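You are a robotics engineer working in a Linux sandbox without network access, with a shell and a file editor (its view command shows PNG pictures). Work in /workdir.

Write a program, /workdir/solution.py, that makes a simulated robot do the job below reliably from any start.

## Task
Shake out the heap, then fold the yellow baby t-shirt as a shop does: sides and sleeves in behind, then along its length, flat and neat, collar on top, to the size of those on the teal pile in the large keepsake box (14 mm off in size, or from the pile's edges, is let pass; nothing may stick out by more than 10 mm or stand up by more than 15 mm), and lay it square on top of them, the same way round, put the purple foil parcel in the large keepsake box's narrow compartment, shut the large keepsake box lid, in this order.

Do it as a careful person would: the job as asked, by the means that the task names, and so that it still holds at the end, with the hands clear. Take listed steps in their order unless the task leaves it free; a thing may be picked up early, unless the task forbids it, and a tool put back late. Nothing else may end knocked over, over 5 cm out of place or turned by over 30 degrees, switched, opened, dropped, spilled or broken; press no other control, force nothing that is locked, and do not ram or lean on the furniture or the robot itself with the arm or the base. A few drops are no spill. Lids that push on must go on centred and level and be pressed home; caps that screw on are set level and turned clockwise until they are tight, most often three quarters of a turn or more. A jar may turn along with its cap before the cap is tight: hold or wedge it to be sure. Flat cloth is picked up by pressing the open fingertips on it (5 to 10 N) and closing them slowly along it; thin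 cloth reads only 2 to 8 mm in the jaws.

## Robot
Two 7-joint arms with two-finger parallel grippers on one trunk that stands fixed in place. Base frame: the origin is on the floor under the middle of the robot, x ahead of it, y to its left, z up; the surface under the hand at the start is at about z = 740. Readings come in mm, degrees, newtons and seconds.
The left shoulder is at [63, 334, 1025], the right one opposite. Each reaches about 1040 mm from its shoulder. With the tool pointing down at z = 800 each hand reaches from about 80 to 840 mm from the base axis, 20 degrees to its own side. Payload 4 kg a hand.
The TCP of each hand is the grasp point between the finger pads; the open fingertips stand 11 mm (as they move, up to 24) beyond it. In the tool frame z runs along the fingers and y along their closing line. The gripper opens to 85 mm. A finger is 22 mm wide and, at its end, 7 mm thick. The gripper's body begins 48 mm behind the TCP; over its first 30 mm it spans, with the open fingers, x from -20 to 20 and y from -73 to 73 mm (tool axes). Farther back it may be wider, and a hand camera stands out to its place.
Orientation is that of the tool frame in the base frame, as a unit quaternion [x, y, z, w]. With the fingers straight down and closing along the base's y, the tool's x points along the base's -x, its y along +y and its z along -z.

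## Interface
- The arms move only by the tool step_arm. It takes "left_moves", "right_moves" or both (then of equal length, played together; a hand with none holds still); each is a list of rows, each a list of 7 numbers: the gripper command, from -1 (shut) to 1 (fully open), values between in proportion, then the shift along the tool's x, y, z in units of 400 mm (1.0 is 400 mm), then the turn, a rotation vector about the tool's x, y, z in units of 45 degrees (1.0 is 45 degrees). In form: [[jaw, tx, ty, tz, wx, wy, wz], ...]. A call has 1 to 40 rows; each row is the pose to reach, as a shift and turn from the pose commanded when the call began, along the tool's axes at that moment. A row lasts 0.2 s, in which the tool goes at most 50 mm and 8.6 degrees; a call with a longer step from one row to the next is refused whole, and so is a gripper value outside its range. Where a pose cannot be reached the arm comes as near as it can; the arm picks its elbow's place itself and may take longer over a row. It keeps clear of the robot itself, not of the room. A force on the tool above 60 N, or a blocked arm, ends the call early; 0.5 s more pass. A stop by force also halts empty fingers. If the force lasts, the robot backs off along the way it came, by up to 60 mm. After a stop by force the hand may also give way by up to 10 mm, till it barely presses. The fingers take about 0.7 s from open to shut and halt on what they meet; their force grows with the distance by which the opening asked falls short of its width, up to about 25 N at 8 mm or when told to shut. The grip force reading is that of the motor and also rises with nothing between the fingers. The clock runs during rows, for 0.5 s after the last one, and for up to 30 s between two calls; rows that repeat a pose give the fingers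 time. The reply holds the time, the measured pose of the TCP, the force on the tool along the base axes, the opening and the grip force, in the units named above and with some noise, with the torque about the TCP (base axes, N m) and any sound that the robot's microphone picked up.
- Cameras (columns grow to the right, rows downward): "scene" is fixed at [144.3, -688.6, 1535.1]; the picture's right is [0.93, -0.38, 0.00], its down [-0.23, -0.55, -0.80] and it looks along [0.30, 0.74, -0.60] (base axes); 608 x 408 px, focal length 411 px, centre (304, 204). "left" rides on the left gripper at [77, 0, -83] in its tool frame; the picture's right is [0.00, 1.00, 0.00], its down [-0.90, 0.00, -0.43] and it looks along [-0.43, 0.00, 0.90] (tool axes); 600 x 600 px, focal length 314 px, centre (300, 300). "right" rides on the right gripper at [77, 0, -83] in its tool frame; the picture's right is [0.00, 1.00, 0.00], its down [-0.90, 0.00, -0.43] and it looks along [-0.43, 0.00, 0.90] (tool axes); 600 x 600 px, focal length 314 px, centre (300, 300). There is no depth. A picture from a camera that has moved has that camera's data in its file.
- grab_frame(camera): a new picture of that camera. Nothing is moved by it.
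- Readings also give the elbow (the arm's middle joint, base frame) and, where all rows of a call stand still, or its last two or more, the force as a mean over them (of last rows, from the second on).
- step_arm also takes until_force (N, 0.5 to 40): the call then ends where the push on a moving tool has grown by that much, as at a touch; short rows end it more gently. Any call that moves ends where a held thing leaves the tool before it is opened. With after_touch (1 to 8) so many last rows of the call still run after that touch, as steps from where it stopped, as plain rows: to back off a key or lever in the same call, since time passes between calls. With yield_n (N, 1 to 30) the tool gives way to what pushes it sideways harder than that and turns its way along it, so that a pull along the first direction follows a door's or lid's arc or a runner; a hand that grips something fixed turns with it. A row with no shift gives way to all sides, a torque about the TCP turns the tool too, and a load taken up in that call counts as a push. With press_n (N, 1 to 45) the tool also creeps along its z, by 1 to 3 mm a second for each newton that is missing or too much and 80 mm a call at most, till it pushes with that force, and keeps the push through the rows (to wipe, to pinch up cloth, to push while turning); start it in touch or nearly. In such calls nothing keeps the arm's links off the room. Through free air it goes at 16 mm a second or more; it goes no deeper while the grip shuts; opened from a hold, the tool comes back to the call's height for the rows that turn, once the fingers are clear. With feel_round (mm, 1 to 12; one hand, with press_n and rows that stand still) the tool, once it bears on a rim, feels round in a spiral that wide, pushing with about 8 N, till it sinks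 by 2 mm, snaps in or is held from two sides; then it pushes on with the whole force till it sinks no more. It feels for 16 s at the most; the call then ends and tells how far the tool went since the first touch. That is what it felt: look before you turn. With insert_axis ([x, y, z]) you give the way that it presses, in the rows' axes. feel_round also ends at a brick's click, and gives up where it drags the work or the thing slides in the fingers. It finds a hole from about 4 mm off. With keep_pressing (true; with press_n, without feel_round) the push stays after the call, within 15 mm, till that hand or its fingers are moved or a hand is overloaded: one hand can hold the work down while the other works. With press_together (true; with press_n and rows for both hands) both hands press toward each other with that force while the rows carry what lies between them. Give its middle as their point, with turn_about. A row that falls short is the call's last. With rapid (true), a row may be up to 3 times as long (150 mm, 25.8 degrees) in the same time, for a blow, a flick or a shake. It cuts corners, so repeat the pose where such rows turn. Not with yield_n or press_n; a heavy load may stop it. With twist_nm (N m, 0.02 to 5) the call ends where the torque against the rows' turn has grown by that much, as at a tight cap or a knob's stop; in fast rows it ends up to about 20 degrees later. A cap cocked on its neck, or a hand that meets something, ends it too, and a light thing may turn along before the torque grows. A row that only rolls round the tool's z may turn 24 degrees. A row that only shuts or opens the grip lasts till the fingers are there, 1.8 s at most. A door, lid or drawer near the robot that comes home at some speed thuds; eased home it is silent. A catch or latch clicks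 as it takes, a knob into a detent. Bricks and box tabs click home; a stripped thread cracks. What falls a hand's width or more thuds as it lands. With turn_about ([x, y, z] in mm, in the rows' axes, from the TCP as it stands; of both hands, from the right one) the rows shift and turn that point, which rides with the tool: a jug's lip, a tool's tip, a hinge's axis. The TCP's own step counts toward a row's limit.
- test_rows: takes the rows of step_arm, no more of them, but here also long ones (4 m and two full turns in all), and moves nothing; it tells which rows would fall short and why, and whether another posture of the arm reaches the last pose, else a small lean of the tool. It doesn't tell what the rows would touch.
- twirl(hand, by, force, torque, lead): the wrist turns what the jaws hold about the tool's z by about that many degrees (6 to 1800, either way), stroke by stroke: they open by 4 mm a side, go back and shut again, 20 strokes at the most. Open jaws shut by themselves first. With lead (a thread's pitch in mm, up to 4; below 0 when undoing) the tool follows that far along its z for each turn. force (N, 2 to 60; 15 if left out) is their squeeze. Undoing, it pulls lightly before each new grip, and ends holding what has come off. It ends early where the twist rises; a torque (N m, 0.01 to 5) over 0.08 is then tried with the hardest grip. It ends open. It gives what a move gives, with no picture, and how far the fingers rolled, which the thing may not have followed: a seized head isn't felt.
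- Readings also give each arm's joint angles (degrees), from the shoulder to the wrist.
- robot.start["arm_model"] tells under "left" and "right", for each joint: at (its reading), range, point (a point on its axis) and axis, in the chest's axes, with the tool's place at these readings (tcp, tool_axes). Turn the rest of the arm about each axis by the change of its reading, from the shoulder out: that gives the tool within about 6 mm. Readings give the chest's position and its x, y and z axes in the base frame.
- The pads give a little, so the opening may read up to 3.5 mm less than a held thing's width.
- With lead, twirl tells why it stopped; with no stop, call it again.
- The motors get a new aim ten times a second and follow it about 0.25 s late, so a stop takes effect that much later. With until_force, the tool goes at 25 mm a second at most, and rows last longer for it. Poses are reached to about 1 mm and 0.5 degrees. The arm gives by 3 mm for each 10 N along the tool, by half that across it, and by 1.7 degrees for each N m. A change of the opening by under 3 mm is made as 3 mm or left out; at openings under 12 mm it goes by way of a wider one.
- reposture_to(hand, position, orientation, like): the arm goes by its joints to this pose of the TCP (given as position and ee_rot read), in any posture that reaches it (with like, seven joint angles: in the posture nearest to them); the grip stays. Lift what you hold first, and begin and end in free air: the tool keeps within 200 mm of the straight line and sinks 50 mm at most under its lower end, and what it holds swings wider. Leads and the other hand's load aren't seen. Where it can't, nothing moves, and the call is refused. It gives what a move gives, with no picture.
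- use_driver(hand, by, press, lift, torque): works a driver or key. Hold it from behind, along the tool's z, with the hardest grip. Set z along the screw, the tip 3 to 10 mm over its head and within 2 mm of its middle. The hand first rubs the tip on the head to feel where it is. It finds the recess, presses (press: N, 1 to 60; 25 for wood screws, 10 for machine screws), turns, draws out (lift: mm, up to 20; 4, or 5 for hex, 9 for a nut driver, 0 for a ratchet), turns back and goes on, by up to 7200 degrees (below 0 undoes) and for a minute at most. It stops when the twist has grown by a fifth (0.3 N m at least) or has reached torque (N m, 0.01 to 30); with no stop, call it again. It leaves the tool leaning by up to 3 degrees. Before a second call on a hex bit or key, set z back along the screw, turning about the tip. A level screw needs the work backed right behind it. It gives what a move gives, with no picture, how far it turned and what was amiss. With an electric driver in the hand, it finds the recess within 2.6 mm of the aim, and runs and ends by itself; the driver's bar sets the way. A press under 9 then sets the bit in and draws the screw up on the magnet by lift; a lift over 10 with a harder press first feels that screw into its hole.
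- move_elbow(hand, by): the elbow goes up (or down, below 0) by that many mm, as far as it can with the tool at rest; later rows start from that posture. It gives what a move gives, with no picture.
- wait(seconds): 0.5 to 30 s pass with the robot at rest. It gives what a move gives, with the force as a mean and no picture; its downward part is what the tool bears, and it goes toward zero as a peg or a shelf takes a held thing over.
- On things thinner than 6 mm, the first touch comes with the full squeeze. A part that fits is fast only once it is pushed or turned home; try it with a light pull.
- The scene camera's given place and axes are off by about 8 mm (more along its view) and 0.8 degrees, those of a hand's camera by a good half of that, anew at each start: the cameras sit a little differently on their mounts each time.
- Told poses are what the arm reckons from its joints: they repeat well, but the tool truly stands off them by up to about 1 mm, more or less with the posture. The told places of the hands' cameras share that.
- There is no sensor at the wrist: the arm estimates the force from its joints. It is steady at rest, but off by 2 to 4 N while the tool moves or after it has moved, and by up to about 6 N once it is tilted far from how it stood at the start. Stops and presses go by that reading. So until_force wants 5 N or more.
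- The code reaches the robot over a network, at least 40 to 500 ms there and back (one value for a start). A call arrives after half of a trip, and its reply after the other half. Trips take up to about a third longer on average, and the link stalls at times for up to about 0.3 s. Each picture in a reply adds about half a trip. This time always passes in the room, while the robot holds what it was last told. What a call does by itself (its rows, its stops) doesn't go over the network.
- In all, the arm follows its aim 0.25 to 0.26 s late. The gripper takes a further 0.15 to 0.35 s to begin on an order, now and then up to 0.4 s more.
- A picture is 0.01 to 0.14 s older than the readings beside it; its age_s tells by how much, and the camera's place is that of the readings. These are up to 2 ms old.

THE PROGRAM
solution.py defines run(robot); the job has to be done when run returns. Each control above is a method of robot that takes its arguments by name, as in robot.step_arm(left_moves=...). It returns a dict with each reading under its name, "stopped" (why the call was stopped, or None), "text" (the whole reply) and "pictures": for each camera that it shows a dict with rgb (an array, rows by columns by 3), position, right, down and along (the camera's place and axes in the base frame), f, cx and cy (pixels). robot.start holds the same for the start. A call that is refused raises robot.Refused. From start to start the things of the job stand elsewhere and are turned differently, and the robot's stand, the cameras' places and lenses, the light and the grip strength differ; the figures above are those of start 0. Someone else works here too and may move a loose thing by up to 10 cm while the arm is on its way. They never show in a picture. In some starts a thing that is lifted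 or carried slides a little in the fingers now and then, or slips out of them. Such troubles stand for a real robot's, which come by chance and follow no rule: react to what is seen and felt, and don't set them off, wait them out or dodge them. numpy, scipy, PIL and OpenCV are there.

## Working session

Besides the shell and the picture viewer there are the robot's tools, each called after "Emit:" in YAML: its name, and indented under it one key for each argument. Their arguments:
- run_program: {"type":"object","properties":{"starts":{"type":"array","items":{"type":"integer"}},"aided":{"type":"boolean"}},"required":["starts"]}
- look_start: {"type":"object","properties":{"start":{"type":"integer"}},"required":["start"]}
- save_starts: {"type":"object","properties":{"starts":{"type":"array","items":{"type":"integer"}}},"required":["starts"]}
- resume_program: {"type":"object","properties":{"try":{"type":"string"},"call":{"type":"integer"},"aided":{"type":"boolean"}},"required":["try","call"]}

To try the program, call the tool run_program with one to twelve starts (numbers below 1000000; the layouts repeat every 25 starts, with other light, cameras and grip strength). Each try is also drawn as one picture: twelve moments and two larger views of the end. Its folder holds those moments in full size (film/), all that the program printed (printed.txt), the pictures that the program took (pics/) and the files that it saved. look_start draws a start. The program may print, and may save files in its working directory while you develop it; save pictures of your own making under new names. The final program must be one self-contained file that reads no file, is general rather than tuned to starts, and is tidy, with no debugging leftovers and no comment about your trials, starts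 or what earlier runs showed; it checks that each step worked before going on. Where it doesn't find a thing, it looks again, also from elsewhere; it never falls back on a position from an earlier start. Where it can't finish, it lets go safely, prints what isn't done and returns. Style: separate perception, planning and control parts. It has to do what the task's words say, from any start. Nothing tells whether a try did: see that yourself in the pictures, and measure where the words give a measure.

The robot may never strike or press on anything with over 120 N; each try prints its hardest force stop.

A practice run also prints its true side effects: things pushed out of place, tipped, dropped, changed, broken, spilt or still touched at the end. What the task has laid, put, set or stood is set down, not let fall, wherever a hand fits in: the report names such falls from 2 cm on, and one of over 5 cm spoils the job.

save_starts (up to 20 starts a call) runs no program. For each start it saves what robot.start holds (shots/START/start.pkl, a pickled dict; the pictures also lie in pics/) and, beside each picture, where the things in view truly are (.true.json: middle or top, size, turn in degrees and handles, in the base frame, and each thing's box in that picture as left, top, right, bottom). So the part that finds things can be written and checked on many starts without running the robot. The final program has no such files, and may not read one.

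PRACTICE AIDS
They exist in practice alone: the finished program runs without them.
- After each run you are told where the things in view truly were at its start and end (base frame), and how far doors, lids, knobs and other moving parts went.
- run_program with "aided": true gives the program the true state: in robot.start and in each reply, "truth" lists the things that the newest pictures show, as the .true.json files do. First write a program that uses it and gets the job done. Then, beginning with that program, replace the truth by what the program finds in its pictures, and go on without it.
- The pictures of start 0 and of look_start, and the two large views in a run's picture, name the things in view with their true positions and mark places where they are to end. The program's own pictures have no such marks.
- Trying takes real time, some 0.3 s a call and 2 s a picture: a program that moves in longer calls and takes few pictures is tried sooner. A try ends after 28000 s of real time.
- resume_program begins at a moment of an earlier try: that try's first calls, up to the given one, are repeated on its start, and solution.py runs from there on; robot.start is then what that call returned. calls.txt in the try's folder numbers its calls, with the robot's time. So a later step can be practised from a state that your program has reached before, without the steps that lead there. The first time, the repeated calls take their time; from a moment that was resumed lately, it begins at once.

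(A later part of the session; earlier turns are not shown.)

```bash
cd /workdir; cat src/p2_plan.py
```

```text
# ======================================================================================
# Planning
#
# A hand's pose is [x, y, z, roll, lean_x, lean_y]: the tip of the shut fingers, the compass
# angle of the camera's side (the jaws close across it), and the lean of the fingers from
# straight down, as a level vector in degrees.
# ======================================================================================

TIP = 24.                                   # from the TCP to the tip of the shut fingers
CAMERA = np.array([77., 0., -83. - TIP])    # from that tip, in the tool's axes
WIDE_OPEN = 85.
FINGER_WIDTH = 22.
FINGER_THICKNESS = 7.
HOVER = 60.                                 # height from which a hand comes straight down
PARCEL_BITE = 18.
LID_JAWS = 44.
SHOULDER_BITE = 60.                         # how much of the collar's end is taken into the jaws
LAYERS = 6.5                                # thickness of hem and shoulder, pressed together
# (u, height, lean) from the pile's middle: the folded end trails over the box's rim, so that it is laid taut
ONTO_PILE = ((-160., 205., -4.), (-165., 148., -10.), (-115., 128., -2.), (-52., 108., 10.),
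             (-2., 70., 20.), (26., 34., 25.), (HOLD_AIM, 17., 25.))
OFF_PILE = ((14., 56., 4.), (-60., 185., 0.))     # to where the cameras see the folded end, and on over the rim


def pose(point, roll, lean=0., toward=None):
    return np.r_[point, roll, lean * heading(roll if toward is None else toward)[:2]]


def shifted(hand_pose, by):
    return hand_pose + np.r_[by, 0., 0., 0.]


def withdrawn(hand_pose, distance):
    return shifted(hand_pose, -distance * tool_axes(hand_pose)[:, 2])


def turned(hand_pose, points, by, tilt=np.zeros(3)):
    """A pose taken to other points, turned about the vertical and leant on by a level vector."""
    lean = length(hand_pose[4:]) * heading(bearing(hand_pose[4:]) + by) + tilt
    return np.concatenate([points, np.r_[hand_pose[3] + by, lean[:2]] + 0. * points], -1)


def transposed(poses, source, target):
    """Poses that are to the target frame as these are to the source frame."""
    return np.array([turned(at, target.at(*source.local(at[:3])), wrap(target.yaw - source.yaw)) for at in poses])


def pose_of(tip, axes, roll_near=0.):
    """The poses of a tool with these axes, their roll counted from near a given one."""
    camera, fingers = axes[..., 0], axes[..., 2]
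    lean = np.degrees(np.arccos(np.clip(-fingers[..., 2:], -1., 1.))) * heading(bearing(fingers))[..., :2]
    unrolled = tool_axes(np.concatenate([tip, 0. * lean[..., :1], lean], -1))
    roll = np.degrees(np.arctan2(-np.sum(camera * unrolled[..., 1], -1), np.sum(camera * unrolled[..., 0], -1)))
    return np.concatenate([tip, roll_near + wrap(roll[..., None] - roll_near), lean], -1)


def tool_axes(poses):
    """The tool's x, y and z as the columns of a matrix, for each pose."""
    flat = np.reshape(poses, (-1, 6))
    tilt = Rotation.from_rotvec(np.c_[flat[:, 5], -flat[:, 4], np.zeros(len(flat))], degrees=True)
    x = heading(flat[:, 3])
    upright = np.stack([x, np.cross(x, UP), np.broadcast_to(-UP, x.shape)], -1)
    return (tilt.as_matrix() @ upright).reshape(np.shape(poses)[:-1] + (3, 3))


def finger_reach(opening):
    """How far the fingertips stand beyond the TCP."""
    return TIP - 13. * (opening / WIDE_OPEN) ** 2.6


def pressing(goal, opening, depth):
    """The pose at which the lowest corner of the fingertips is that far below the goal's tip."""
    corner = FINGER_WIDTH / 2 * np.sin(np.radians(length(goal[4:])))
    return shifted(goal, tool_axes(goal)[:, 2] * (TIP - finger_reach(opening)) + (corner - depth) * UP)


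def straddling(upright, leant, opening, height):
    """The pose whose far finger stays on the layers at `upright`, while the near one is that high over the table.

    The hand leans toward `leant` as far as the step between the two fingers needs it.
    """
    turn = leant - upright
    tilt = np.degrees(np.arcsin(min(LAYERS / (opening + FINGER_THICKNESS), 1.)))
    tilted = upright + turn * min(tilt / length(turn[4:]), 1.)
    across, closing, fingers = tool_axes(tilted).T
    closing = closing * np.sign(closing[:2] @ turn[4:])
    far = fingers * (finger_reach(opening) - TIP) + closing * opening / 2
    lowest = far[2] - closing[2] * (opening + FINGER_THICKNESS) - FINGER_WIDTH / 2 * abs(across[2])
    return shifted(tilted, np.r_[-far[:2], height - lowest])


def row_count(a, b, pace=45., turn=8.4):
    """How many rows it takes from one pose to another."""
    lean = length(b[4:] - a[4:])
    return int(np.ceil(max(1., (length(b[:3] - a[:3]) + .42 * lean) / pace, (abs(b[3] - a[3]) + lean) / turn)))


def fit_batched(residuals, count, step, bound, rounds=30, tolerance=.004):
    """Least squares from zero, for residuals that take many trial vectors at once."""
    def slopes(x):
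        values = residuals(x + np.vstack([np.zeros(count), step * np.eye(count)]))
        return (values[1:] - values[0]).T / step

    return least_squares(lambda x: residuals(x[None])[0], np.zeros(count), slopes, bounds=(-bound, bound),
                         x_scale=bound / 2.5, max_nfev=rounds, ftol=tolerance)


class Arm:
    """One arm with its elbow up: where its links lie and how near its limits are."""

    def __init__(self, start, hand):
        model = start['arm_model'][hand]
        joints = np.array(model['point'], float)
        self.hand = hand
        self.shoulder = np.array(start['chest position']) + joints[1] @ np.array(start['chest axes'])
        self.upper, self.fore = length(joints[3] - joints[1]), length(joints[5] - joints[3])
        self.hand_length = length(np.array(model['tcp']) - joints[5]) + TIP

    def links(self, poses, axes):
        wrist = poses[..., :3] - self.hand_length * axes[..., 2]
        span = length(wrist - self.shoulder)[..., None]
        along = (wrist - self.shoulder) / span
        out = np.minimum((self.upper ** 2 - self.fore ** 2 + span ** 2) / (2 * span), self.upper)
        rise = np.sqrt(np.maximum(self.upper ** 2 - out ** 2, 0.))
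        return self.shoulder + out * along + rise * unit(UP - along * along[..., 2:]), wrist

    @staticmethod
    def wrist_angles(forearm, axes):
        """How far the wrist is bent, and the tool rolled."""
        hinge = np.cross(forearm, axes[..., 2])
        return np.degrees([np.arccos(np.clip(np.sum(forearm * axes[..., 2], -1), -1., 1.)),
                           np.arctan2(np.sum(hinge * axes[..., 0], -1), -np.sum(hinge * axes[..., 1], -1))])

    def margin(self, elbow, wrist, axes):
        """The distance from the nearest limit of reach or joint, or from a straight wrist, in mm or their like."""
        span, forearm = length(wrist - self.shoulder), unit(wrist - elbow)
        bend, twist = self.wrist_angles(forearm, axes)
        aside = unit(np.cross(UP, wrist - self.shoulder))
        below = np.cross(aside, forearm)
        droop = np.degrees(np.arctan2(np.sum(axes[..., 2] * below, -1), np.sum(axes[..., 2] * forearm, -1)))
        straight_twist = np.degrees(np.arctan2(np.sum(axes[..., 0] * aside, -1), -np.sum(axes[..., 0] * below, -1)))
        return np.min([self.upper + self.fore - 8. - span, span - 260., length(wrist[..., :2]) - 230.,
                       length(wrist - self.shoulder * (1., -1., 1.)) - 190., 3. * (117. - bend),
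                       2. * (172. - abs(twist)) + 4. * np.maximum(25. - bend, 0.) ** 2,
                       2. * (172. - abs(straight_twist)) + np.maximum(bend - 28., 0.) ** 2,
                       np.maximum(14. + .8 * droop, 11.)], 0)

    def spheres(self, poses, axes, elbow, wrist, opening):
        """Centres and radii of spheres that hold fingers (the first four), hand and arm."""
        w = opening / 2
        paired = [(0., w + 2., -13., 9.), (0., w + 6., -33., 11.), (0., w + 15., -56., 16.),
                  (0., .6 * w + 24., -88., 22.), (52., 24., -205., 24.)]
        hand = np.array([(x, s * y, z, r) for x, y, z, r in paired for s in (1, -1)] +
                        [(*CAMERA, 26.), (0., 0., -125., 42.)] + [(0., 0., z, 46.) for z in (-175., -228., -280.)])
        arm = [wrist + f * (elbow - wrist) for f in (0., .2, .4, .7, 1.)] + [(elbow + self.shoulder) / 2]
        centres = poses[..., None, :3] + hand[:, :3] @ np.swapaxes(axes, -1, -2)
        return np.concatenate([centres, np.stack(arm, -2)], -2), np.r_[hand[:, 3], np.full(len(arm), 47.)]

    def facing(self, hand_pose):
        """The compass angle from the shoulder to the wrist."""
        return bearing(self.links(hand_pose, tool_axes(hand_pose))[1] - self.shoulder)

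    def unwound(self, hand_pose):
        """The same pose, with its roll counted from the middle of the last joint's range."""
        facing, unwound = self.facing(hand_pose), np.array(hand_pose)
        unwound[..., 3] = facing + wrap(unwound[..., 3] - facing)
        return unwound

    def elbow_up_joints(self, hand_pose):
        axes, facing = tool_axes(hand_pose), self.facing(hand_pose)
        elbow, wrist = self.links(hand_pose, axes)
        upper, forearm, normal = unit(elbow - self.shoulder), unit(wrist - elbow), heading(facing + 90.)
        tilts = np.degrees(np.arctan2([upper @ heading(facing), forearm @ heading(facing)], [upper[2], forearm[2]]))
        swivel = np.degrees(np.arctan2(axes[:, 2] @ normal, axes[:, 2] @ np.cross(normal, forearm)))
        (bend, twist), side = self.wrist_angles(forearm, axes), SIDE[self.hand]
        return [-side * facing, tilts[0], 0., wrap(tilts[1] - tilts[0]), side * swivel, bend, -side * twist]


class Room:
    """What the arms must keep clear of: the table and some blocks."""

    def __init__(self, table, box=None, parcel=None, hollow=False, lid=True):
        self.table, self.blocks = table, []
        if box is not None and hollow:
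            a, b, t = *BOX_HALF, BOX_WALL / 2
            for s in (1, -1):
                self.add(box, (s * (a - t), 0.), (t, b), BOX_HEIGHT)
                self.add(box, (0., s * (b - t)), (a, t), BOX_HEIGHT)
            self.add(box, (0., DIVIDER_OFFSET), (a, 2.), DIVIDER_HEIGHT)
        elif box is not None:
            self.add(box, (0., 0.), BOX_HALF, BOX_HEIGHT + (0. if lid else LID_THICKNESS))
        if box is not None and lid:
            middle = lid_point(box, LID_LENGTH / 2 + 4., 0., above=30.)
            axes = unit(np.array([lid_point(box, 1., 0.), lid_point(box, 0., 1.), lid_point(box, 0., 0., above=1.)])
                        - lid_point(box, 0., 0.))
            self.blocks.append((middle, axes, np.array([LID_LENGTH / 2 + 6., BOX_HALF[1], 30.])))
        if parcel is not None:
            self.add(parcel, (0., 0.), PARCEL_SIZE[:2] / 2, PARCEL_SIZE[2])

    def add(self, frame, middle, half, height):
        self.blocks.append((frame.at(*middle, height / 2), frame.axes, np.r_[half, height / 2]))

    def distance(self, points):
        nearest = np.full(points.shape[:-1], 500.)
        for middle, axes, half in self.blocks:
            out = abs((points - middle) @ axes.T) - half
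            nearest = np.minimum(nearest, length(np.maximum(out, 0.)) + np.minimum(out.max(-1), 0.))
        return nearest

    def clearance(self, centres, radii):
        over_table = (centres[..., 4:, 2] - radii[4:]).min(-1) - self.table + 10.
        return np.minimum((self.distance(centres) - radii).min(-1), over_table)


class Planner:
    """Chooses hand poses and paths that are within reach and clear of the room and each other."""
    WANTED = 22.
    HOPELESS = 75.

    def __init__(self, start, room):
        self.arms = {hand: Arm(start, hand) for hand in HANDS}
        self.room = room

    def body(self, hand, poses, opening):
        """An arm's leeway from its limits and from the room, and its spheres."""
        arm, axes = self.arms[hand], tool_axes(poses)
        elbow, wrist = arm.links(poses, axes)
        centres, radii = arm.spheres(poses, axes, elbow, wrist, opening)
        return arm.margin(elbow, wrist, axes), self.room.clearance(centres, radii), (centres, radii)

    @staticmethod
    def gap(one, other):
        (a, ra), (b, rb) = one, other
        squares = (a * a).sum(-1)[..., :, None] + (b * b).sum(-1)[..., None, :] - 2 * a @ np.swapaxes(b, -1, -2)
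        return (np.sqrt(np.maximum(squares, 0.)) - ra[:, None] - rb).min((-1, -2))

    def trouble(self, leeway):
        return (np.maximum(self.WANTED - leeway, 0.) / 7.) ** 2 + (np.maximum(6. - leeway, 0.) / 1.5) ** 2

    def choose(self, options, opening):
        """The cheapest option for each hand.

        options: hand -> (poses, costs), where each option is a run of poses that must all be
        feasible.  Returns hand -> run, and the cost.
        """
        best = {}
        for hand, (runs, costs) in options.items():
            reach, clear, (centres, radii) = self.body(hand, runs, opening)
            costs = costs + (self.trouble(reach) + self.trouble(clear)).max(1)
            keep = np.argsort(costs)[:60]
            best[hand] = runs[keep], costs[keep], centres[keep], radii
        if len(best) == 1:
            (hand, (runs, costs, _, _)), = best.items()
            return {hand: runs[0]}, costs[0]
        (left, left_costs, a, ra), (right, right_costs, b, rb) = best['left'], best['right']
        total = left_costs[:, None] + right_costs + self.trouble(self.gap((a[:, None], ra), (b[None], rb))).max(-1)
        i, j = np.unravel_index(total.argmin(), total.shape)
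        return {'left': left[i], 'right': right[j]}, total[i, j]

    def decide(self, alternatives, opening):
        """The runs of the cheapest of several sets of options, if they can be reached at all."""
        runs, cost = min((self.choose(options, opening) for options in alternatives), key=lambda choice: choice[1])
        if cost > self.HOPELESS:
            raise Setback('the cloth lies out of reach')
        return runs

    def either_hand(self, points, rolls, opening, favourite='left', **freedom):
        """The hand that is better placed for a run of points, and its poses there."""
        options = {hand: self.grip_options(hand, points, rolls, **freedom) for hand in HANDS}
        (hand, run), = self.decide([{hand: (runs, costs + (hand != favourite))}
                                    for hand, (runs, costs) in options.items()], opening).items()
        return hand, run

    def grip_options(self, hand, points, rolls, play=90., lean_most=50., stiffness=24.):
        """Poses over the points, near one of the rolls, leaning only about the jaws' closing line."""
        offs = [s * off for off in (10., 20., 30., 45., 60., 75., 90.) if off <= play for s in (1, -1)]
        rank, off, lean = np.array(list(product(range(len(rolls)), [0.] + offs, np.arange(-lean_most, lean_most + 1., 5.)))).T
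        roll = np.array(rolls)[rank.astype(int)] + off
        runs = np.zeros((len(roll), len(points), 6))
        runs[..., :3], runs[..., 4:] = points, (lean[:, None] * heading(roll))[:, None, :2]
        runs[..., 3] = roll[:, None]
        runs[..., 3] = self.arms[hand].unwound(runs[:, 0])[:, 3:4]
        return runs, .3 * rank + (off / stiffness) ** 2 + (lean / 22.) ** 2

    def pair_options(self, frame, places):
        """Grips for both hands side by side, at (u, half their distance), closing along u."""
        return {hand: self.grip_options(hand, [frame.at(u, SIDE[hand] * v) for u, v in places],
                                        [frame.yaw - SIDE[hand] * 90., frame.yaw + SIDE[hand] * 90.])
                for hand in HANDS}

    def edge_grips(self, ends, turn, onward):
        """Grips for both hands that close across an edge, and leave the wrists room to turn it on the way to a point."""
        across, options = bearing(ends[0] - ends[1]), {}
        for hand, end in zip(HANDS, ends):
            runs, costs = self.grip_options(hand, [end], [across + 180. * (hand == 'left'), across + 180. * (hand == 'right')])
            wound = abs(runs[:, 0, 3] + turn - bearing(onward - self.arms[hand].shoulder))
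            options[hand] = runs, costs + (np.maximum(wound - 145., 0.) / 6.) ** 2
        return self.decide([options], 38.)

    def abreast(self, frame, half, steps, held):
        """Ways for both hands along the frame through (u, height), as they are held or leant aside for room."""
        u, height = np.array(steps).T
        tilts = np.array([0., 10., 20., 30., -10.])
        options = {hand: (np.array([turned(held[hand], frame.at(u, side * half, height), 0., side * tilt * frame.axes[1])
                                    for tilt in tilts]), (tilts / 8.) ** 2) for hand, side in SIDE.items()}
        return self.choose(options, 0.)[0]

    def parking(self, hand, beside, busy):
        """Where an idle hand is out of the view of a point and clear of the other hand's poses."""
        ys = np.arange(np.clip(SIDE[hand] * beside[1] + 360., 230., 650.), 760., 50.)
        poses = np.array([pose((400., SIDE[hand] * y, self.room.table + 420.), SIDE[hand] * 20., 8., 0.) for y in ys])
        gaps = self.gap(self.body(hand, poses[:, None], WIDE_OPEN)[2], self.body(OTHER[hand], np.array(busy), WIDE_OPEN)[2])
        return self.arms[hand].unwound(poses[np.minimum(gaps.min(1), 90.).argmax()])

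    def viewpoint(self, hand, target, distance, sight=-UP, roll=None):
        """A pose whose camera sees the target from that far off, as nearly along `sight` as may be."""
        grid = np.array(list(product(np.arange(-90., 91., 15.), *[np.arange(-40., 41., 8.)] * 2)))
        poses = np.c_[np.zeros((len(grid), 3)), grid]
        poses[:, 3] += bearing(target - self.arms[hand].shoulder) if roll is None else roll
        axes = tool_axes(poses)
        rays = axes @ np.array([-np.sin(np.radians(8.)), 0., np.cos(np.radians(8.))])
        poses[:, :3] = target - distance * rays - axes @ CAMERA
        off = np.degrees(np.arccos(np.clip(rays @ unit(sight), -1., 1.)))
        costs = (off / 8.) ** 2 + (grid[:, 0] / (70. if roll is None else 20.)) ** 2
        return self.arms[hand].unwound(self.choose({hand: (poses[:, None], costs)}, WIDE_OPEN)[0][hand][0])

    def ease(self, ways, slack, openings, lowest=-np.inf):
        """Bend both hands' ways, each entry by about its slack at the most, till they run free.

        ways, slack: arrays (hand, waypoint, 6).  Returns the new ways and by how much they still
        fall short of being free.
        """
        steps = [max(row_count(way[k], way[k + 1], 40., 10.) for way in ways) + 1 for k in range(ways.shape[1] - 1)]
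        marks = np.concatenate([k + np.arange(n) / n for k, n in enumerate(steps)] + [[len(steps)]])
        blend = np.maximum(1. - abs(marks[:, None] - np.arange(ways.shape[1])), 0.)
        free = slack > 0

        def bent(x):
            trial = np.repeat(ways[None], len(x), 0)
            trial[:, free] += x * slack[free]
            return trial

        def leeways(x):
            poses = blend @ bent(x)
            bodies = [self.body(hand, poses[:, i], openings[hand]) for i, hand in enumerate(HANDS)]
            return np.stack([*bodies[0][:2], *bodies[1][:2], self.gap(bodies[0][2], bodies[1][2]),
                             poses[..., 2].min(1) - lowest + self.WANTED], -1)

        def residuals(x):
            short = np.maximum(self.WANTED - leeways(x), 0.).reshape(len(x), -1)
            return np.c_[x, short / 6.]

        x = np.zeros(free.sum())
        leeway = leeways(x[None])[0]
        ends = leeway[0] if free[:, -1].any() else np.minimum(leeway[0], np.maximum(leeway[-1], 0.))
        if len(x) and np.any(leeway < self.WANTED - 5.):
            x = fit_batched(residuals, len(x), .02, 2.5, 14, .02).x
            leeway = leeways(x[None])[0]
        return bent(x[None])[0], (np.minimum(ends - 1., 10.) - leeway).max()

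    def route(self, now, goals, openings):
        """Free ways for empty hands from where they are to their goals."""
        a = np.array([now[hand] for hand in HANDS])
        b = np.array([goals.get(hand, now[hand]) for hand in HANDS])
        moves = np.array([[hand in goals] for hand in HANDS])
        lowest = min(self.room.table + 50., a[:, 2].min(), b[:, 2].min())
        best = self.ease(np.stack([a, b], 1), np.zeros((2, 2, 6)), openings, lowest)
        for lift, back in ((50., 0.), (170., 60.), (330., 0.), (200., 200.), (330., 200.)):
            if best[1] <= 0.:
                break
            vias = np.stack([a + f * (b - a) for f in (.1, .5, .9)], 1)
            vias[..., 2] = np.maximum(vias[..., 2], self.room.table + 60. + lift)
            vias[..., 0] = np.minimum(vias[..., 0], np.maximum(vias[..., 0] - back, 300.))
            vias = np.where(moves[..., None], vias, a[:, None])
            slack = np.zeros((2, 5, 6))
            slack[:, 1:4] = moves[..., None] * np.array([70., 70., 70., 25., 18., 18.])
            trial = self.ease(np.concatenate([a[:, None], vias, b[:, None]], 1), slack, openings, lowest)
            best = min(best, trial, key=lambda t: t[1])
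        return best


def plan_lane(table, near, box, parcel, start):
    """The place to fold at: a frame on the table's near edge, between box and parcel."""
    planner = Planner(start, Room(table, box, parcel))
    u = np.arange(50., 411., 20.)[:, None]
    v = np.interp(u, (50., 130., 300., 330., 410.), (110., 205., 195., 140., 135.)) * np.linspace(-1., 1., 11)

    def room_cost(lane):
        spare = planner.room.distance(lane.at(u, v, 20.)).min()
        return (max(60. - spare, 0.) / 12.) ** 2 + (lane.yaw / 8.) ** 2

    def reach_cost(lane):
        return sum(weight * planner.choose(planner.pair_options(lane, [place]), 40.)[1]
                   for place, weight in (((392., 62.), .5), ((395., 112.), .3), ((295., 185.), .2)))

    lanes = [Frame(np.array([near, box.at(0., BOX_HALF[1])[1] + y, table]), yaw)
             for y, yaw in product(np.arange(170., 351., 20.), (-8., 0., 8., 16.))]
    return min(sorted(lanes, key=room_cost)[:12], key=lambda lane: room_cost(lane) + reach_cost(lane))


def plan_side_views(planner, grip, drop):
    """Three level poses of the left hand, side by side, that face a hanging shirt that far below its grip."""
    rows = [np.array([pose(Frame(grip, yaw).at(-235., v, -drop), yaw, 90.) for v in (105., 5., -95.)])
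            for yaw in (-90., -100., -80., -110.)]
    return max(rows, key=lambda row: min(np.min(planner.body('left', row, WIDE_OPEN)[:2]), 11.))


def flip_arc(start, end, drop, lean):
    """The way of a pinched edge that is turned over from one pose to another, ending leant onward."""
    span, back = length((end - start)[:2]), unit((start - end)[:2])
    end = end + np.r_[0., 0., drop, 0., (lean - end[4:] @ back) * back]
    return [shifted(start + f * (end - start), rise * span * UP)
            for f, rise in ((.08, .2), (.3, .38), (.55, .41), (.85, .22), (1., 0.))]


def plan_last_fold(planner, strip, pile, hem_u, half):
    """Each hand's poses from the hem, over the shoulder (upright at 2, leant at 3) and aloft, onto the pile and off it.

    Best are upright jaws that close along the shirt.  At the hem, at the shoulder, before the box
    and on the pile they are turned and leant sideways as far as reach and room require.
    """
    u, height, forward = np.array(ONTO_PILE + OFF_PILE).T
    stage = np.r_[0., .4, 1., 1., 1., 1., 1.33, 1.67, np.interp(u, (u[0], u.max()), (2., 3.))]
    blend = np.maximum(1. - abs(stage[:, None] - np.arange(4)), 0.)
    yaws = strip.yaw + wrap(pile.yaw - strip.yaw) * blend[:, 2:].sum(1)
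    forward = np.r_[0., 0., 0., 20., np.full(4, 7.), forward]
    onward_blend = np.c_[np.arange(len(stage)) == 3, blend[:, 2:]]
    points = {}
    for hand, side in SIDE.items():
        folding = strip.at([hem_u[hand], .7 * hem_u[hand], *(SHOULDER_BITE + np.array([0., 0., 110., 110.]))],
                           side * half, [0., 110., 0., 0., 160., 280.])
        laying = pile.at(u, side * half, height)
        points[hand] = np.vstack([folding, np.linspace(folding[-1], laying[0], 4)[1:-1], laying])

    def poses(x, hand, quarter):
        skew, sideways, onward = x[:, :4] @ blend.T, x[:, 4:8] @ blend.T, x[:, 8:] @ onward_blend.T
        roll = yaws + skew + quarter
        lean = sideways[..., None] * heading(roll) + (forward + onward)[..., None] * heading(yaws + skew)
        return np.concatenate([points[hand] + 0. * lean, roll[..., None], lean[..., :2]], -1)

    def residuals(x, quarters):
        parts, spheres = [], []
        for hand, quarter, own in zip(HANDS, quarters, np.hsplit(x, 2)):
            run = poses(own, hand, quarter)
            reach, clear, body = planner.body(hand, run, 34.)
            smoothing = planner.body(hand, shifted(run[:, -3], 35. * pile.axes[0]), 34.)[0]
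            at_hem = np.minimum(clear[:, :1], planner.body(hand, shifted(run[:, :1], HOVER * UP), 40.)[1])
            spheres.append(body)
            parts += [own / [22., 8., 25., 12., 30., 9., 40., 20., 5., 14., 12.], np.diff(own[:, :4]) / [20., 18., 18.],
                      np.diff(own[:, 4:8]) / [30., 16., 16.], np.sqrt(planner.trouble(np.c_[reach, smoothing, clear]) / 2.),
                      np.sqrt(2. * planner.trouble(at_hem))]
        return np.hstack([*parts, np.sqrt(planner.trouble(planner.gap(*spheres)) / 4.)])

    fits = [(fit_batched(lambda x: residuals(x, quarters), 22, .3, 60.), quarters) for quarters in product((-90., 90.), repeat=2)]
    fit, quarters = min(fits, key=lambda f: f[0].cost)
    if 2 * fit.cost > planner.HOPELESS:
        raise Setback('the hem lies out of reach')
    runs = {hand: poses(own[None], hand, quarter)[0] for hand, quarter, own in zip(HANDS, quarters, fit.x.reshape(2, -1))}
    return {hand: run + (planner.arms[hand].unwound(run[0]) - run[0]) for hand, run in runs.items()}


def plan_transfer(planner, hand, source, target):
    """Poses of a hand that grips the parcel across its width at two places, and their cost."""
    runs, costs = [], []
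    for first, second, lean in product((0., 180.), (0., 180.), np.arange(-40., 41., 5.)):
        tip = PARCEL_SIZE[2] - PARCEL_BITE + 7. * abs(np.sin(np.radians(lean)))
        runs.append([planner.arms[hand].unwound(pose(frame.at(0., 0., tip + above), frame.yaw + flip, lean))
                     for frame, flip, above in ((source, first, HOVER), (target, second, HOVER))])
        costs.append((lean / 18.) ** 2 + abs(runs[-1][1][3] - runs[-1][0][3]) / 180.)
    chosen, cost = planner.choose({hand: (np.array(runs), np.array(costs))}, 50.)
    return shifted(chosen[hand], -HOVER * UP), cost


def plan_lid(planner, box):
    """A hand and its way round the lid's arc, with its jaws loosely round a free corner."""
    angles, progress = np.linspace(LID_OPEN, 5.6, 12), np.linspace(0., 1., 12)[:, None]
    hinge = lid_point(box, 0., 0.)
    out, above = lid_point(box, 1., 0., angles) - hinge, lid_point(box, 0., 0., angles, 1.) - hinge
    runs, costs = [], []
    for side, camera, first, last, skew in product((1, -1), (1, -1), (10., 35., 60., 85.), (5., 25., 45., 65.), (0., 15., 30.)):
        slant, tilt = np.radians(first + progress * (last - first)), np.radians(skew) * (1. - progress)
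        inward = -np.cos(slant) * side * box.axes[1] - np.sin(slant) * out
        fingers = np.cos(tilt) * inward + np.sin(tilt) * above
        closing = camera * (np.cos(tilt) * above - np.sin(tilt) * inward)
        tips = lid_point(box, LID_LENGTH - 18., side * (BOX_HALF[1] - 18.), angles, LID_THICKNESS / 2 + 9. * np.tan(tilt[:, 0]))
        run = pose_of(tips, np.stack([np.cross(closing, fingers), closing, fingers], -1))
        run[:, 3] = np.unwrap(run[:, 3], period=360.)
        runs.append([withdrawn(run[0], 75.), *run, withdrawn(run[-1], 55.)])
        costs.append(abs(last - first) / 60. + (skew / 20.) ** 2)
    plans = [planner.choose({hand: (np.array(runs), np.array(costs))}, LID_JAWS) for hand in HANDS]
    (hand, run), = min(plans, key=lambda plan: plan[1])[0].items()
    return hand, run + (planner.arms[hand].unwound(run[0]) - run[0])
```

```bash
cd /workdir; cat src/p3_move.py
```

```text
# ======================================================================================
# Control
# ======================================================================================

def jaws_ahead(rows):
    """Rows of (pose, opening) with each opening asked for a row early, since the jaws lag the arm."""
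    return [(at, opening) for (at, _), (_, opening) in zip(rows, rows[1:] + rows[-1:])]


class Hands:
    """Drives the arms along poses and keeps track of what they were last told."""

    def __init__(self, robot, planner):
        self.robot, self.planner, self.reading = robot, planner, robot.start
        self.pose = {hand: self.measured(hand) for hand in HANDS}
        self.opening = {hand: min(self.width(hand), WIDE_OPEN) for hand in HANDS}
        self.mount = {hand: np.zeros(6) for hand in HANDS}

    def width(self, hand):
        return self.reading[hand + '_gripper_width']

    def holds_cloth(self, hand):
        return self.width(hand) > .9

    def holds_parcel(self, hand):
        return self.width(hand) > self.opening[hand] + 1.2

    def measured(self, hand):
        axes = Rotation.from_quat(self.reading[hand + '_ee_rot']).as_matrix()
        tip = np.array(self.reading[hand + '_position']) + TIP * axes[:, 2]
        facing = self.planner.arms[hand].facing(pose_of(tip, axes))
        return pose_of(tip, axes, facing - SIDE[hand] * self.reading[hand + '_joint angles'][6])

    def look(self, hand):
        return Picture(self.robot.grab_frame(camera=hand)['pictures'][hand], self.mount[hand])

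    def play(self, tracks, **options):
        """Run rows of (pose, opening); returns whether a wanted touch ended them."""
        count = max(map(len, tracks.values()))
        tracks = {hand: rows + rows[-1:] * (count - len(rows)) for hand, rows in tracks.items()}
        for first in range(0, count, 40):
            batch = {hand: rows[first:first + 40] for hand, rows in tracks.items()}
            moves = {hand + '_moves': [self.row(hand, *row) for row in rows] for hand, rows in batch.items()}
            try:
                self.reading = self.robot.step_arm(**moves, **options)
            except self.robot.Refused as refusal:
                raise Setback(f'a move was refused: {refusal}') from refusal
            for hand, rows in batch.items():
                self.pose[hand], self.opening[hand] = rows[-1]
            astray = max(length(self.measured(hand)[:3] - self.pose[hand][:3]) for hand in batch) > 15.
            if self.reading['stopped'] or astray:
                self.pose.update({hand: self.measured(hand) for hand in batch})
                if 'until_force' in options and self.reading['stopped']:
                    return True
                raise Setback(f"a move ended early: {self.reading['stopped'] or 'out of reach'}")
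        return False

    def row(self, hand, goal, opening):
        here, there = tool_axes(self.pose[hand]), tool_axes(goal)
        shift = (goal[:3] - TIP * there[:, 2] - self.pose[hand][:3] + TIP * here[:, 2]) @ here
        turn = Rotation.from_matrix(here.T @ there).as_rotvec(degrees=True)
        return np.r_[np.clip(2 * opening / WIDE_OPEN - 1., -1., 1.), shift / 400., turn / 45.].tolist()

    def paced(self, tracks, pace=48.):
        """Rows of (pose, opening), with more put in where a step is too long; the hands pass the given ones together."""
        tracks = {hand: [(self.pose[hand], None), *rows] for hand, rows in tracks.items()}
        paced = {hand: [] for hand in tracks}
        for k in range(min(map(len, tracks.values())) - 1):
            count = max(row_count(rows[k][0], rows[k + 1][0], pace) for rows in tracks.values())
            for hand, rows in tracks.items():
                (a, _), (b, opening) = rows[k:k + 2]
                paced[hand] += [(a + (b - a) * (i + 1) / count, opening) for i in range(count)]
        return paced

    def tracks(self, ways, pace=45., opening=None):
        return self.paced({hand: [(at, self.opening[hand] if opening is None else opening) for at in way]
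                           for hand, way in ways.items()}, pace)

    def follow(self, ways, pace=45., opening=None, **options):
        return self.play(self.tracks(ways, pace, opening), **options)

    def eased(self, ways, slack):
        """Waypoints bent by their slack as far as reach and clearance need it, and what they still lack."""
        count = len(next(iter(ways.values())))
        given = np.array([[self.pose[hand], *ways.get(hand, [self.pose[hand]] * count)] for hand in HANDS])
        slacks = np.zeros_like(given)
        slacks[[hand in ways for hand in HANDS], 1:] = slack
        eased, short = self.planner.ease(given, slacks, self.opening)
        return {hand: eased[i, 1:] for i, hand in enumerate(HANDS) if hand in ways}, short

    def carry(self, ways, slack=(0., 0., 0., 0., 14., 14.), pace=40.):
        self.mend_postures()
        ways, short = self.eased(ways, slack)
        if short > 16.:
            raise Setback('there is no free way for the hands')
        self.follow(ways, pace)

    def travel(self, goals, opening=None):
        """Go to the goals by a free way."""
        goals = {hand: self.planner.arms[hand].unwound(goal) for hand, goal in goals.items()}
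        widths = {hand: self.opening[hand] if opening is None or hand not in goals else opening for hand in HANDS}
        ways, short = self.planner.route(self.pose, goals, widths)
        if short > 12.:
            raise Setback('there is no free way for the hands')
        self.mend_postures()
        tracks = self.tracks({hand: ways[i, 1:] for i, hand in enumerate(HANDS) if hand in goals}, 48., opening)
        for hand, rows in tracks.items():
            rows[:len(rows) // 3] = [(at, min(width, self.opening[hand])) for at, width in rows[:len(rows) // 3]]
        self.play(tracks)
        self.mend_postures()

    def mend_postures(self):
        """Bring an arm whose elbow or wrist has wandered back to the posture that is planned with."""
        room = self.planner.room
        for hand, here in list(self.pose.items()):
            joints = self.reading[hand + '_joint angles']
            off = self.planner.arms[hand].links(here, tool_axes(here))[0] - self.reading[hand + '_elbow']
            wound_up = joints[1] < -30. or abs(joints[2]) > 75. or joints[5] < -35.
            in_free_air = self.opening[hand] > 0 and here[2] > room.table + 330. and room.distance(here[:3]) > 150.
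            with suppress(self.robot.Refused, Setback):
                if wound_up and in_free_air:
                    self.reposture(hand, here)
                elif length(off) > 70. and length(here[4:]) < 70. and not wound_up:
                    self.reading = self.robot.move_elbow(hand=hand, by=float(np.clip(off[2] + 6., -400., 400.)))

    def reposture(self, hand, goal):
        arm = self.planner.arms[hand]
        goal = arm.unwound(goal)
        axes = tool_axes(goal)
        try:
            self.reading = self.robot.reposture_to(
                hand=hand, position=(goal[:3] - TIP * axes[:, 2]).tolist(),
                orientation=Rotation.from_matrix(axes).as_quat().tolist(),
                like=[float(q) for q in arm.elbow_up_joints(goal)])
        except self.robot.Refused as refusal:
            raise Setback(f'a change of posture was refused: {refusal}') from refusal
        self.pose[hand] = self.measured(hand) if self.reading['stopped'] else goal

    def set_jaws(self, hands, opening):
        self.play({hand: [(self.pose[hand], opening)] for hand in hands})

    def wait(self, seconds):
        self.reading = self.robot.wait(seconds=seconds)

    def touch_down(self, hand, depth, force=6.):
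        """Lower a hand till it touches something; returns its tip's height, or None."""
        touched = self.follow({hand: [shifted(self.pose[hand], -depth * UP)]}, 3., until_force=force)
        return self.measured(hand)[2] if touched else None

    def pinch(self, goals, opening=40., press=3.5):
        """From just above the goals, press the open fingertips on the cloth, shut them along it and ease off."""
        tracks = self.tracks({hand: [pressing(goal, opening, press - 26.)] for hand, goal in goals.items()}, 40., opening)
        for hand, goal in goals.items():
            tracks[hand] += [(pressing(goal, opening, press - above), opening) for above in (14., 7., 3., 0., 0.)]
            tracks[hand] += [(pressing(goal, width, press), width) for width in (.68 * opening, 14., 0.)]
            tracks[hand] += [(pressing(goal, 0., -above), 0.) for above in (0., 3., 4., 4.)]
        self.play(tracks)
        return all(self.holds_cloth(hand) for hand in goals)

    def scoop(self, uprights, leants, opening, press=3.):
        """Let the held edge lie and pin it with the far fingers, while the near ones push up what reaches out below it."""
        closing = [*((width, -press) for width in np.arange(opening, 11., -4.)), (0., -press), (0., -press),
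                   *((0., height) for height in (0., 2., 4., 5., 5.))]
        tracks = {}
        for hand, upright in uprights.items():
            here, leant = self.pose[hand], leants[hand]
            spread = [straddling(upright, leant, opening, height) for height in (22., 22., 22., 12., 5., 1., -press, -press)]
            tracks[hand] = [(here, 0.), (here, 18.), (shifted(here + .25 * (spread[0] - here), 8. * UP), 18.)]
            tracks[hand] += [(at, opening) for at in spread]
            tracks[hand] += jaws_ahead([(straddling(upright, leant, max(width, 6.), height), width) for width, height in closing])
        self.play(self.paced(tracks))

    def shake(self, hands, direction):
        """Flap what the hands hold."""
        swing = [-100., 0., -100., 0., -100., 0., -50., -50.]
        self.play({hand: [(shifted(self.pose[hand], d * direction), 0.) for d in swing] for hand in hands}, rapid=True)

    def release(self, hands, opening, onward=np.zeros(3), rise=60.):
        """Open the jaws and draw them along the cloth, which rolls its edge out, then lift them off."""
        way = [.35 * onward, .7 * onward, onward, 1.1 * onward + .15 * rise * UP, 1.1 * onward + rise * UP]
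        self.opening.update(dict.fromkeys(hands, opening))
        ways, _ = self.eased({hand: [shifted(self.pose[hand], by) for by in way] for hand in hands}, (0., 0., 0., 0., 5., 5.))
        self.follow({hand: [self.pose[hand], *ways[hand]] for hand in hands})

    def unpinch(self, onward):
        """Open both hands' jaws away from their near fingers, which keep the cloth down and then smooth it out."""
        strokes = [*((width, 0., 0.) for width in np.linspace(14., SHOULDER_BITE, 7)), (60., 5., 2.), (60., 10., 4.),
                   *((70. - ahead, ahead, 5.) for ahead in (16., 22., 28., 34., 40.)), (27., 44., 5.), (24., 47., 5.),
                   (24., 47., 14.), (24., 47., 30.), (24., 40., 60.), (24., 28., 90.)]
        tracks = {}
        for hand, here in self.pose.items():
            _, closing, fingers = tool_axes(here).T
            closing = closing * np.sign(closing @ onward)
            tracks[hand] = [(here, 14.)] + jaws_ahead(
                [(shifted(here, closing * (width - 14.) / 2 + fingers * (TIP - finger_reach(width)) + ahead * onward + above * UP), width)
                 for width, ahead, above in strokes])
        self.play(tracks)
```

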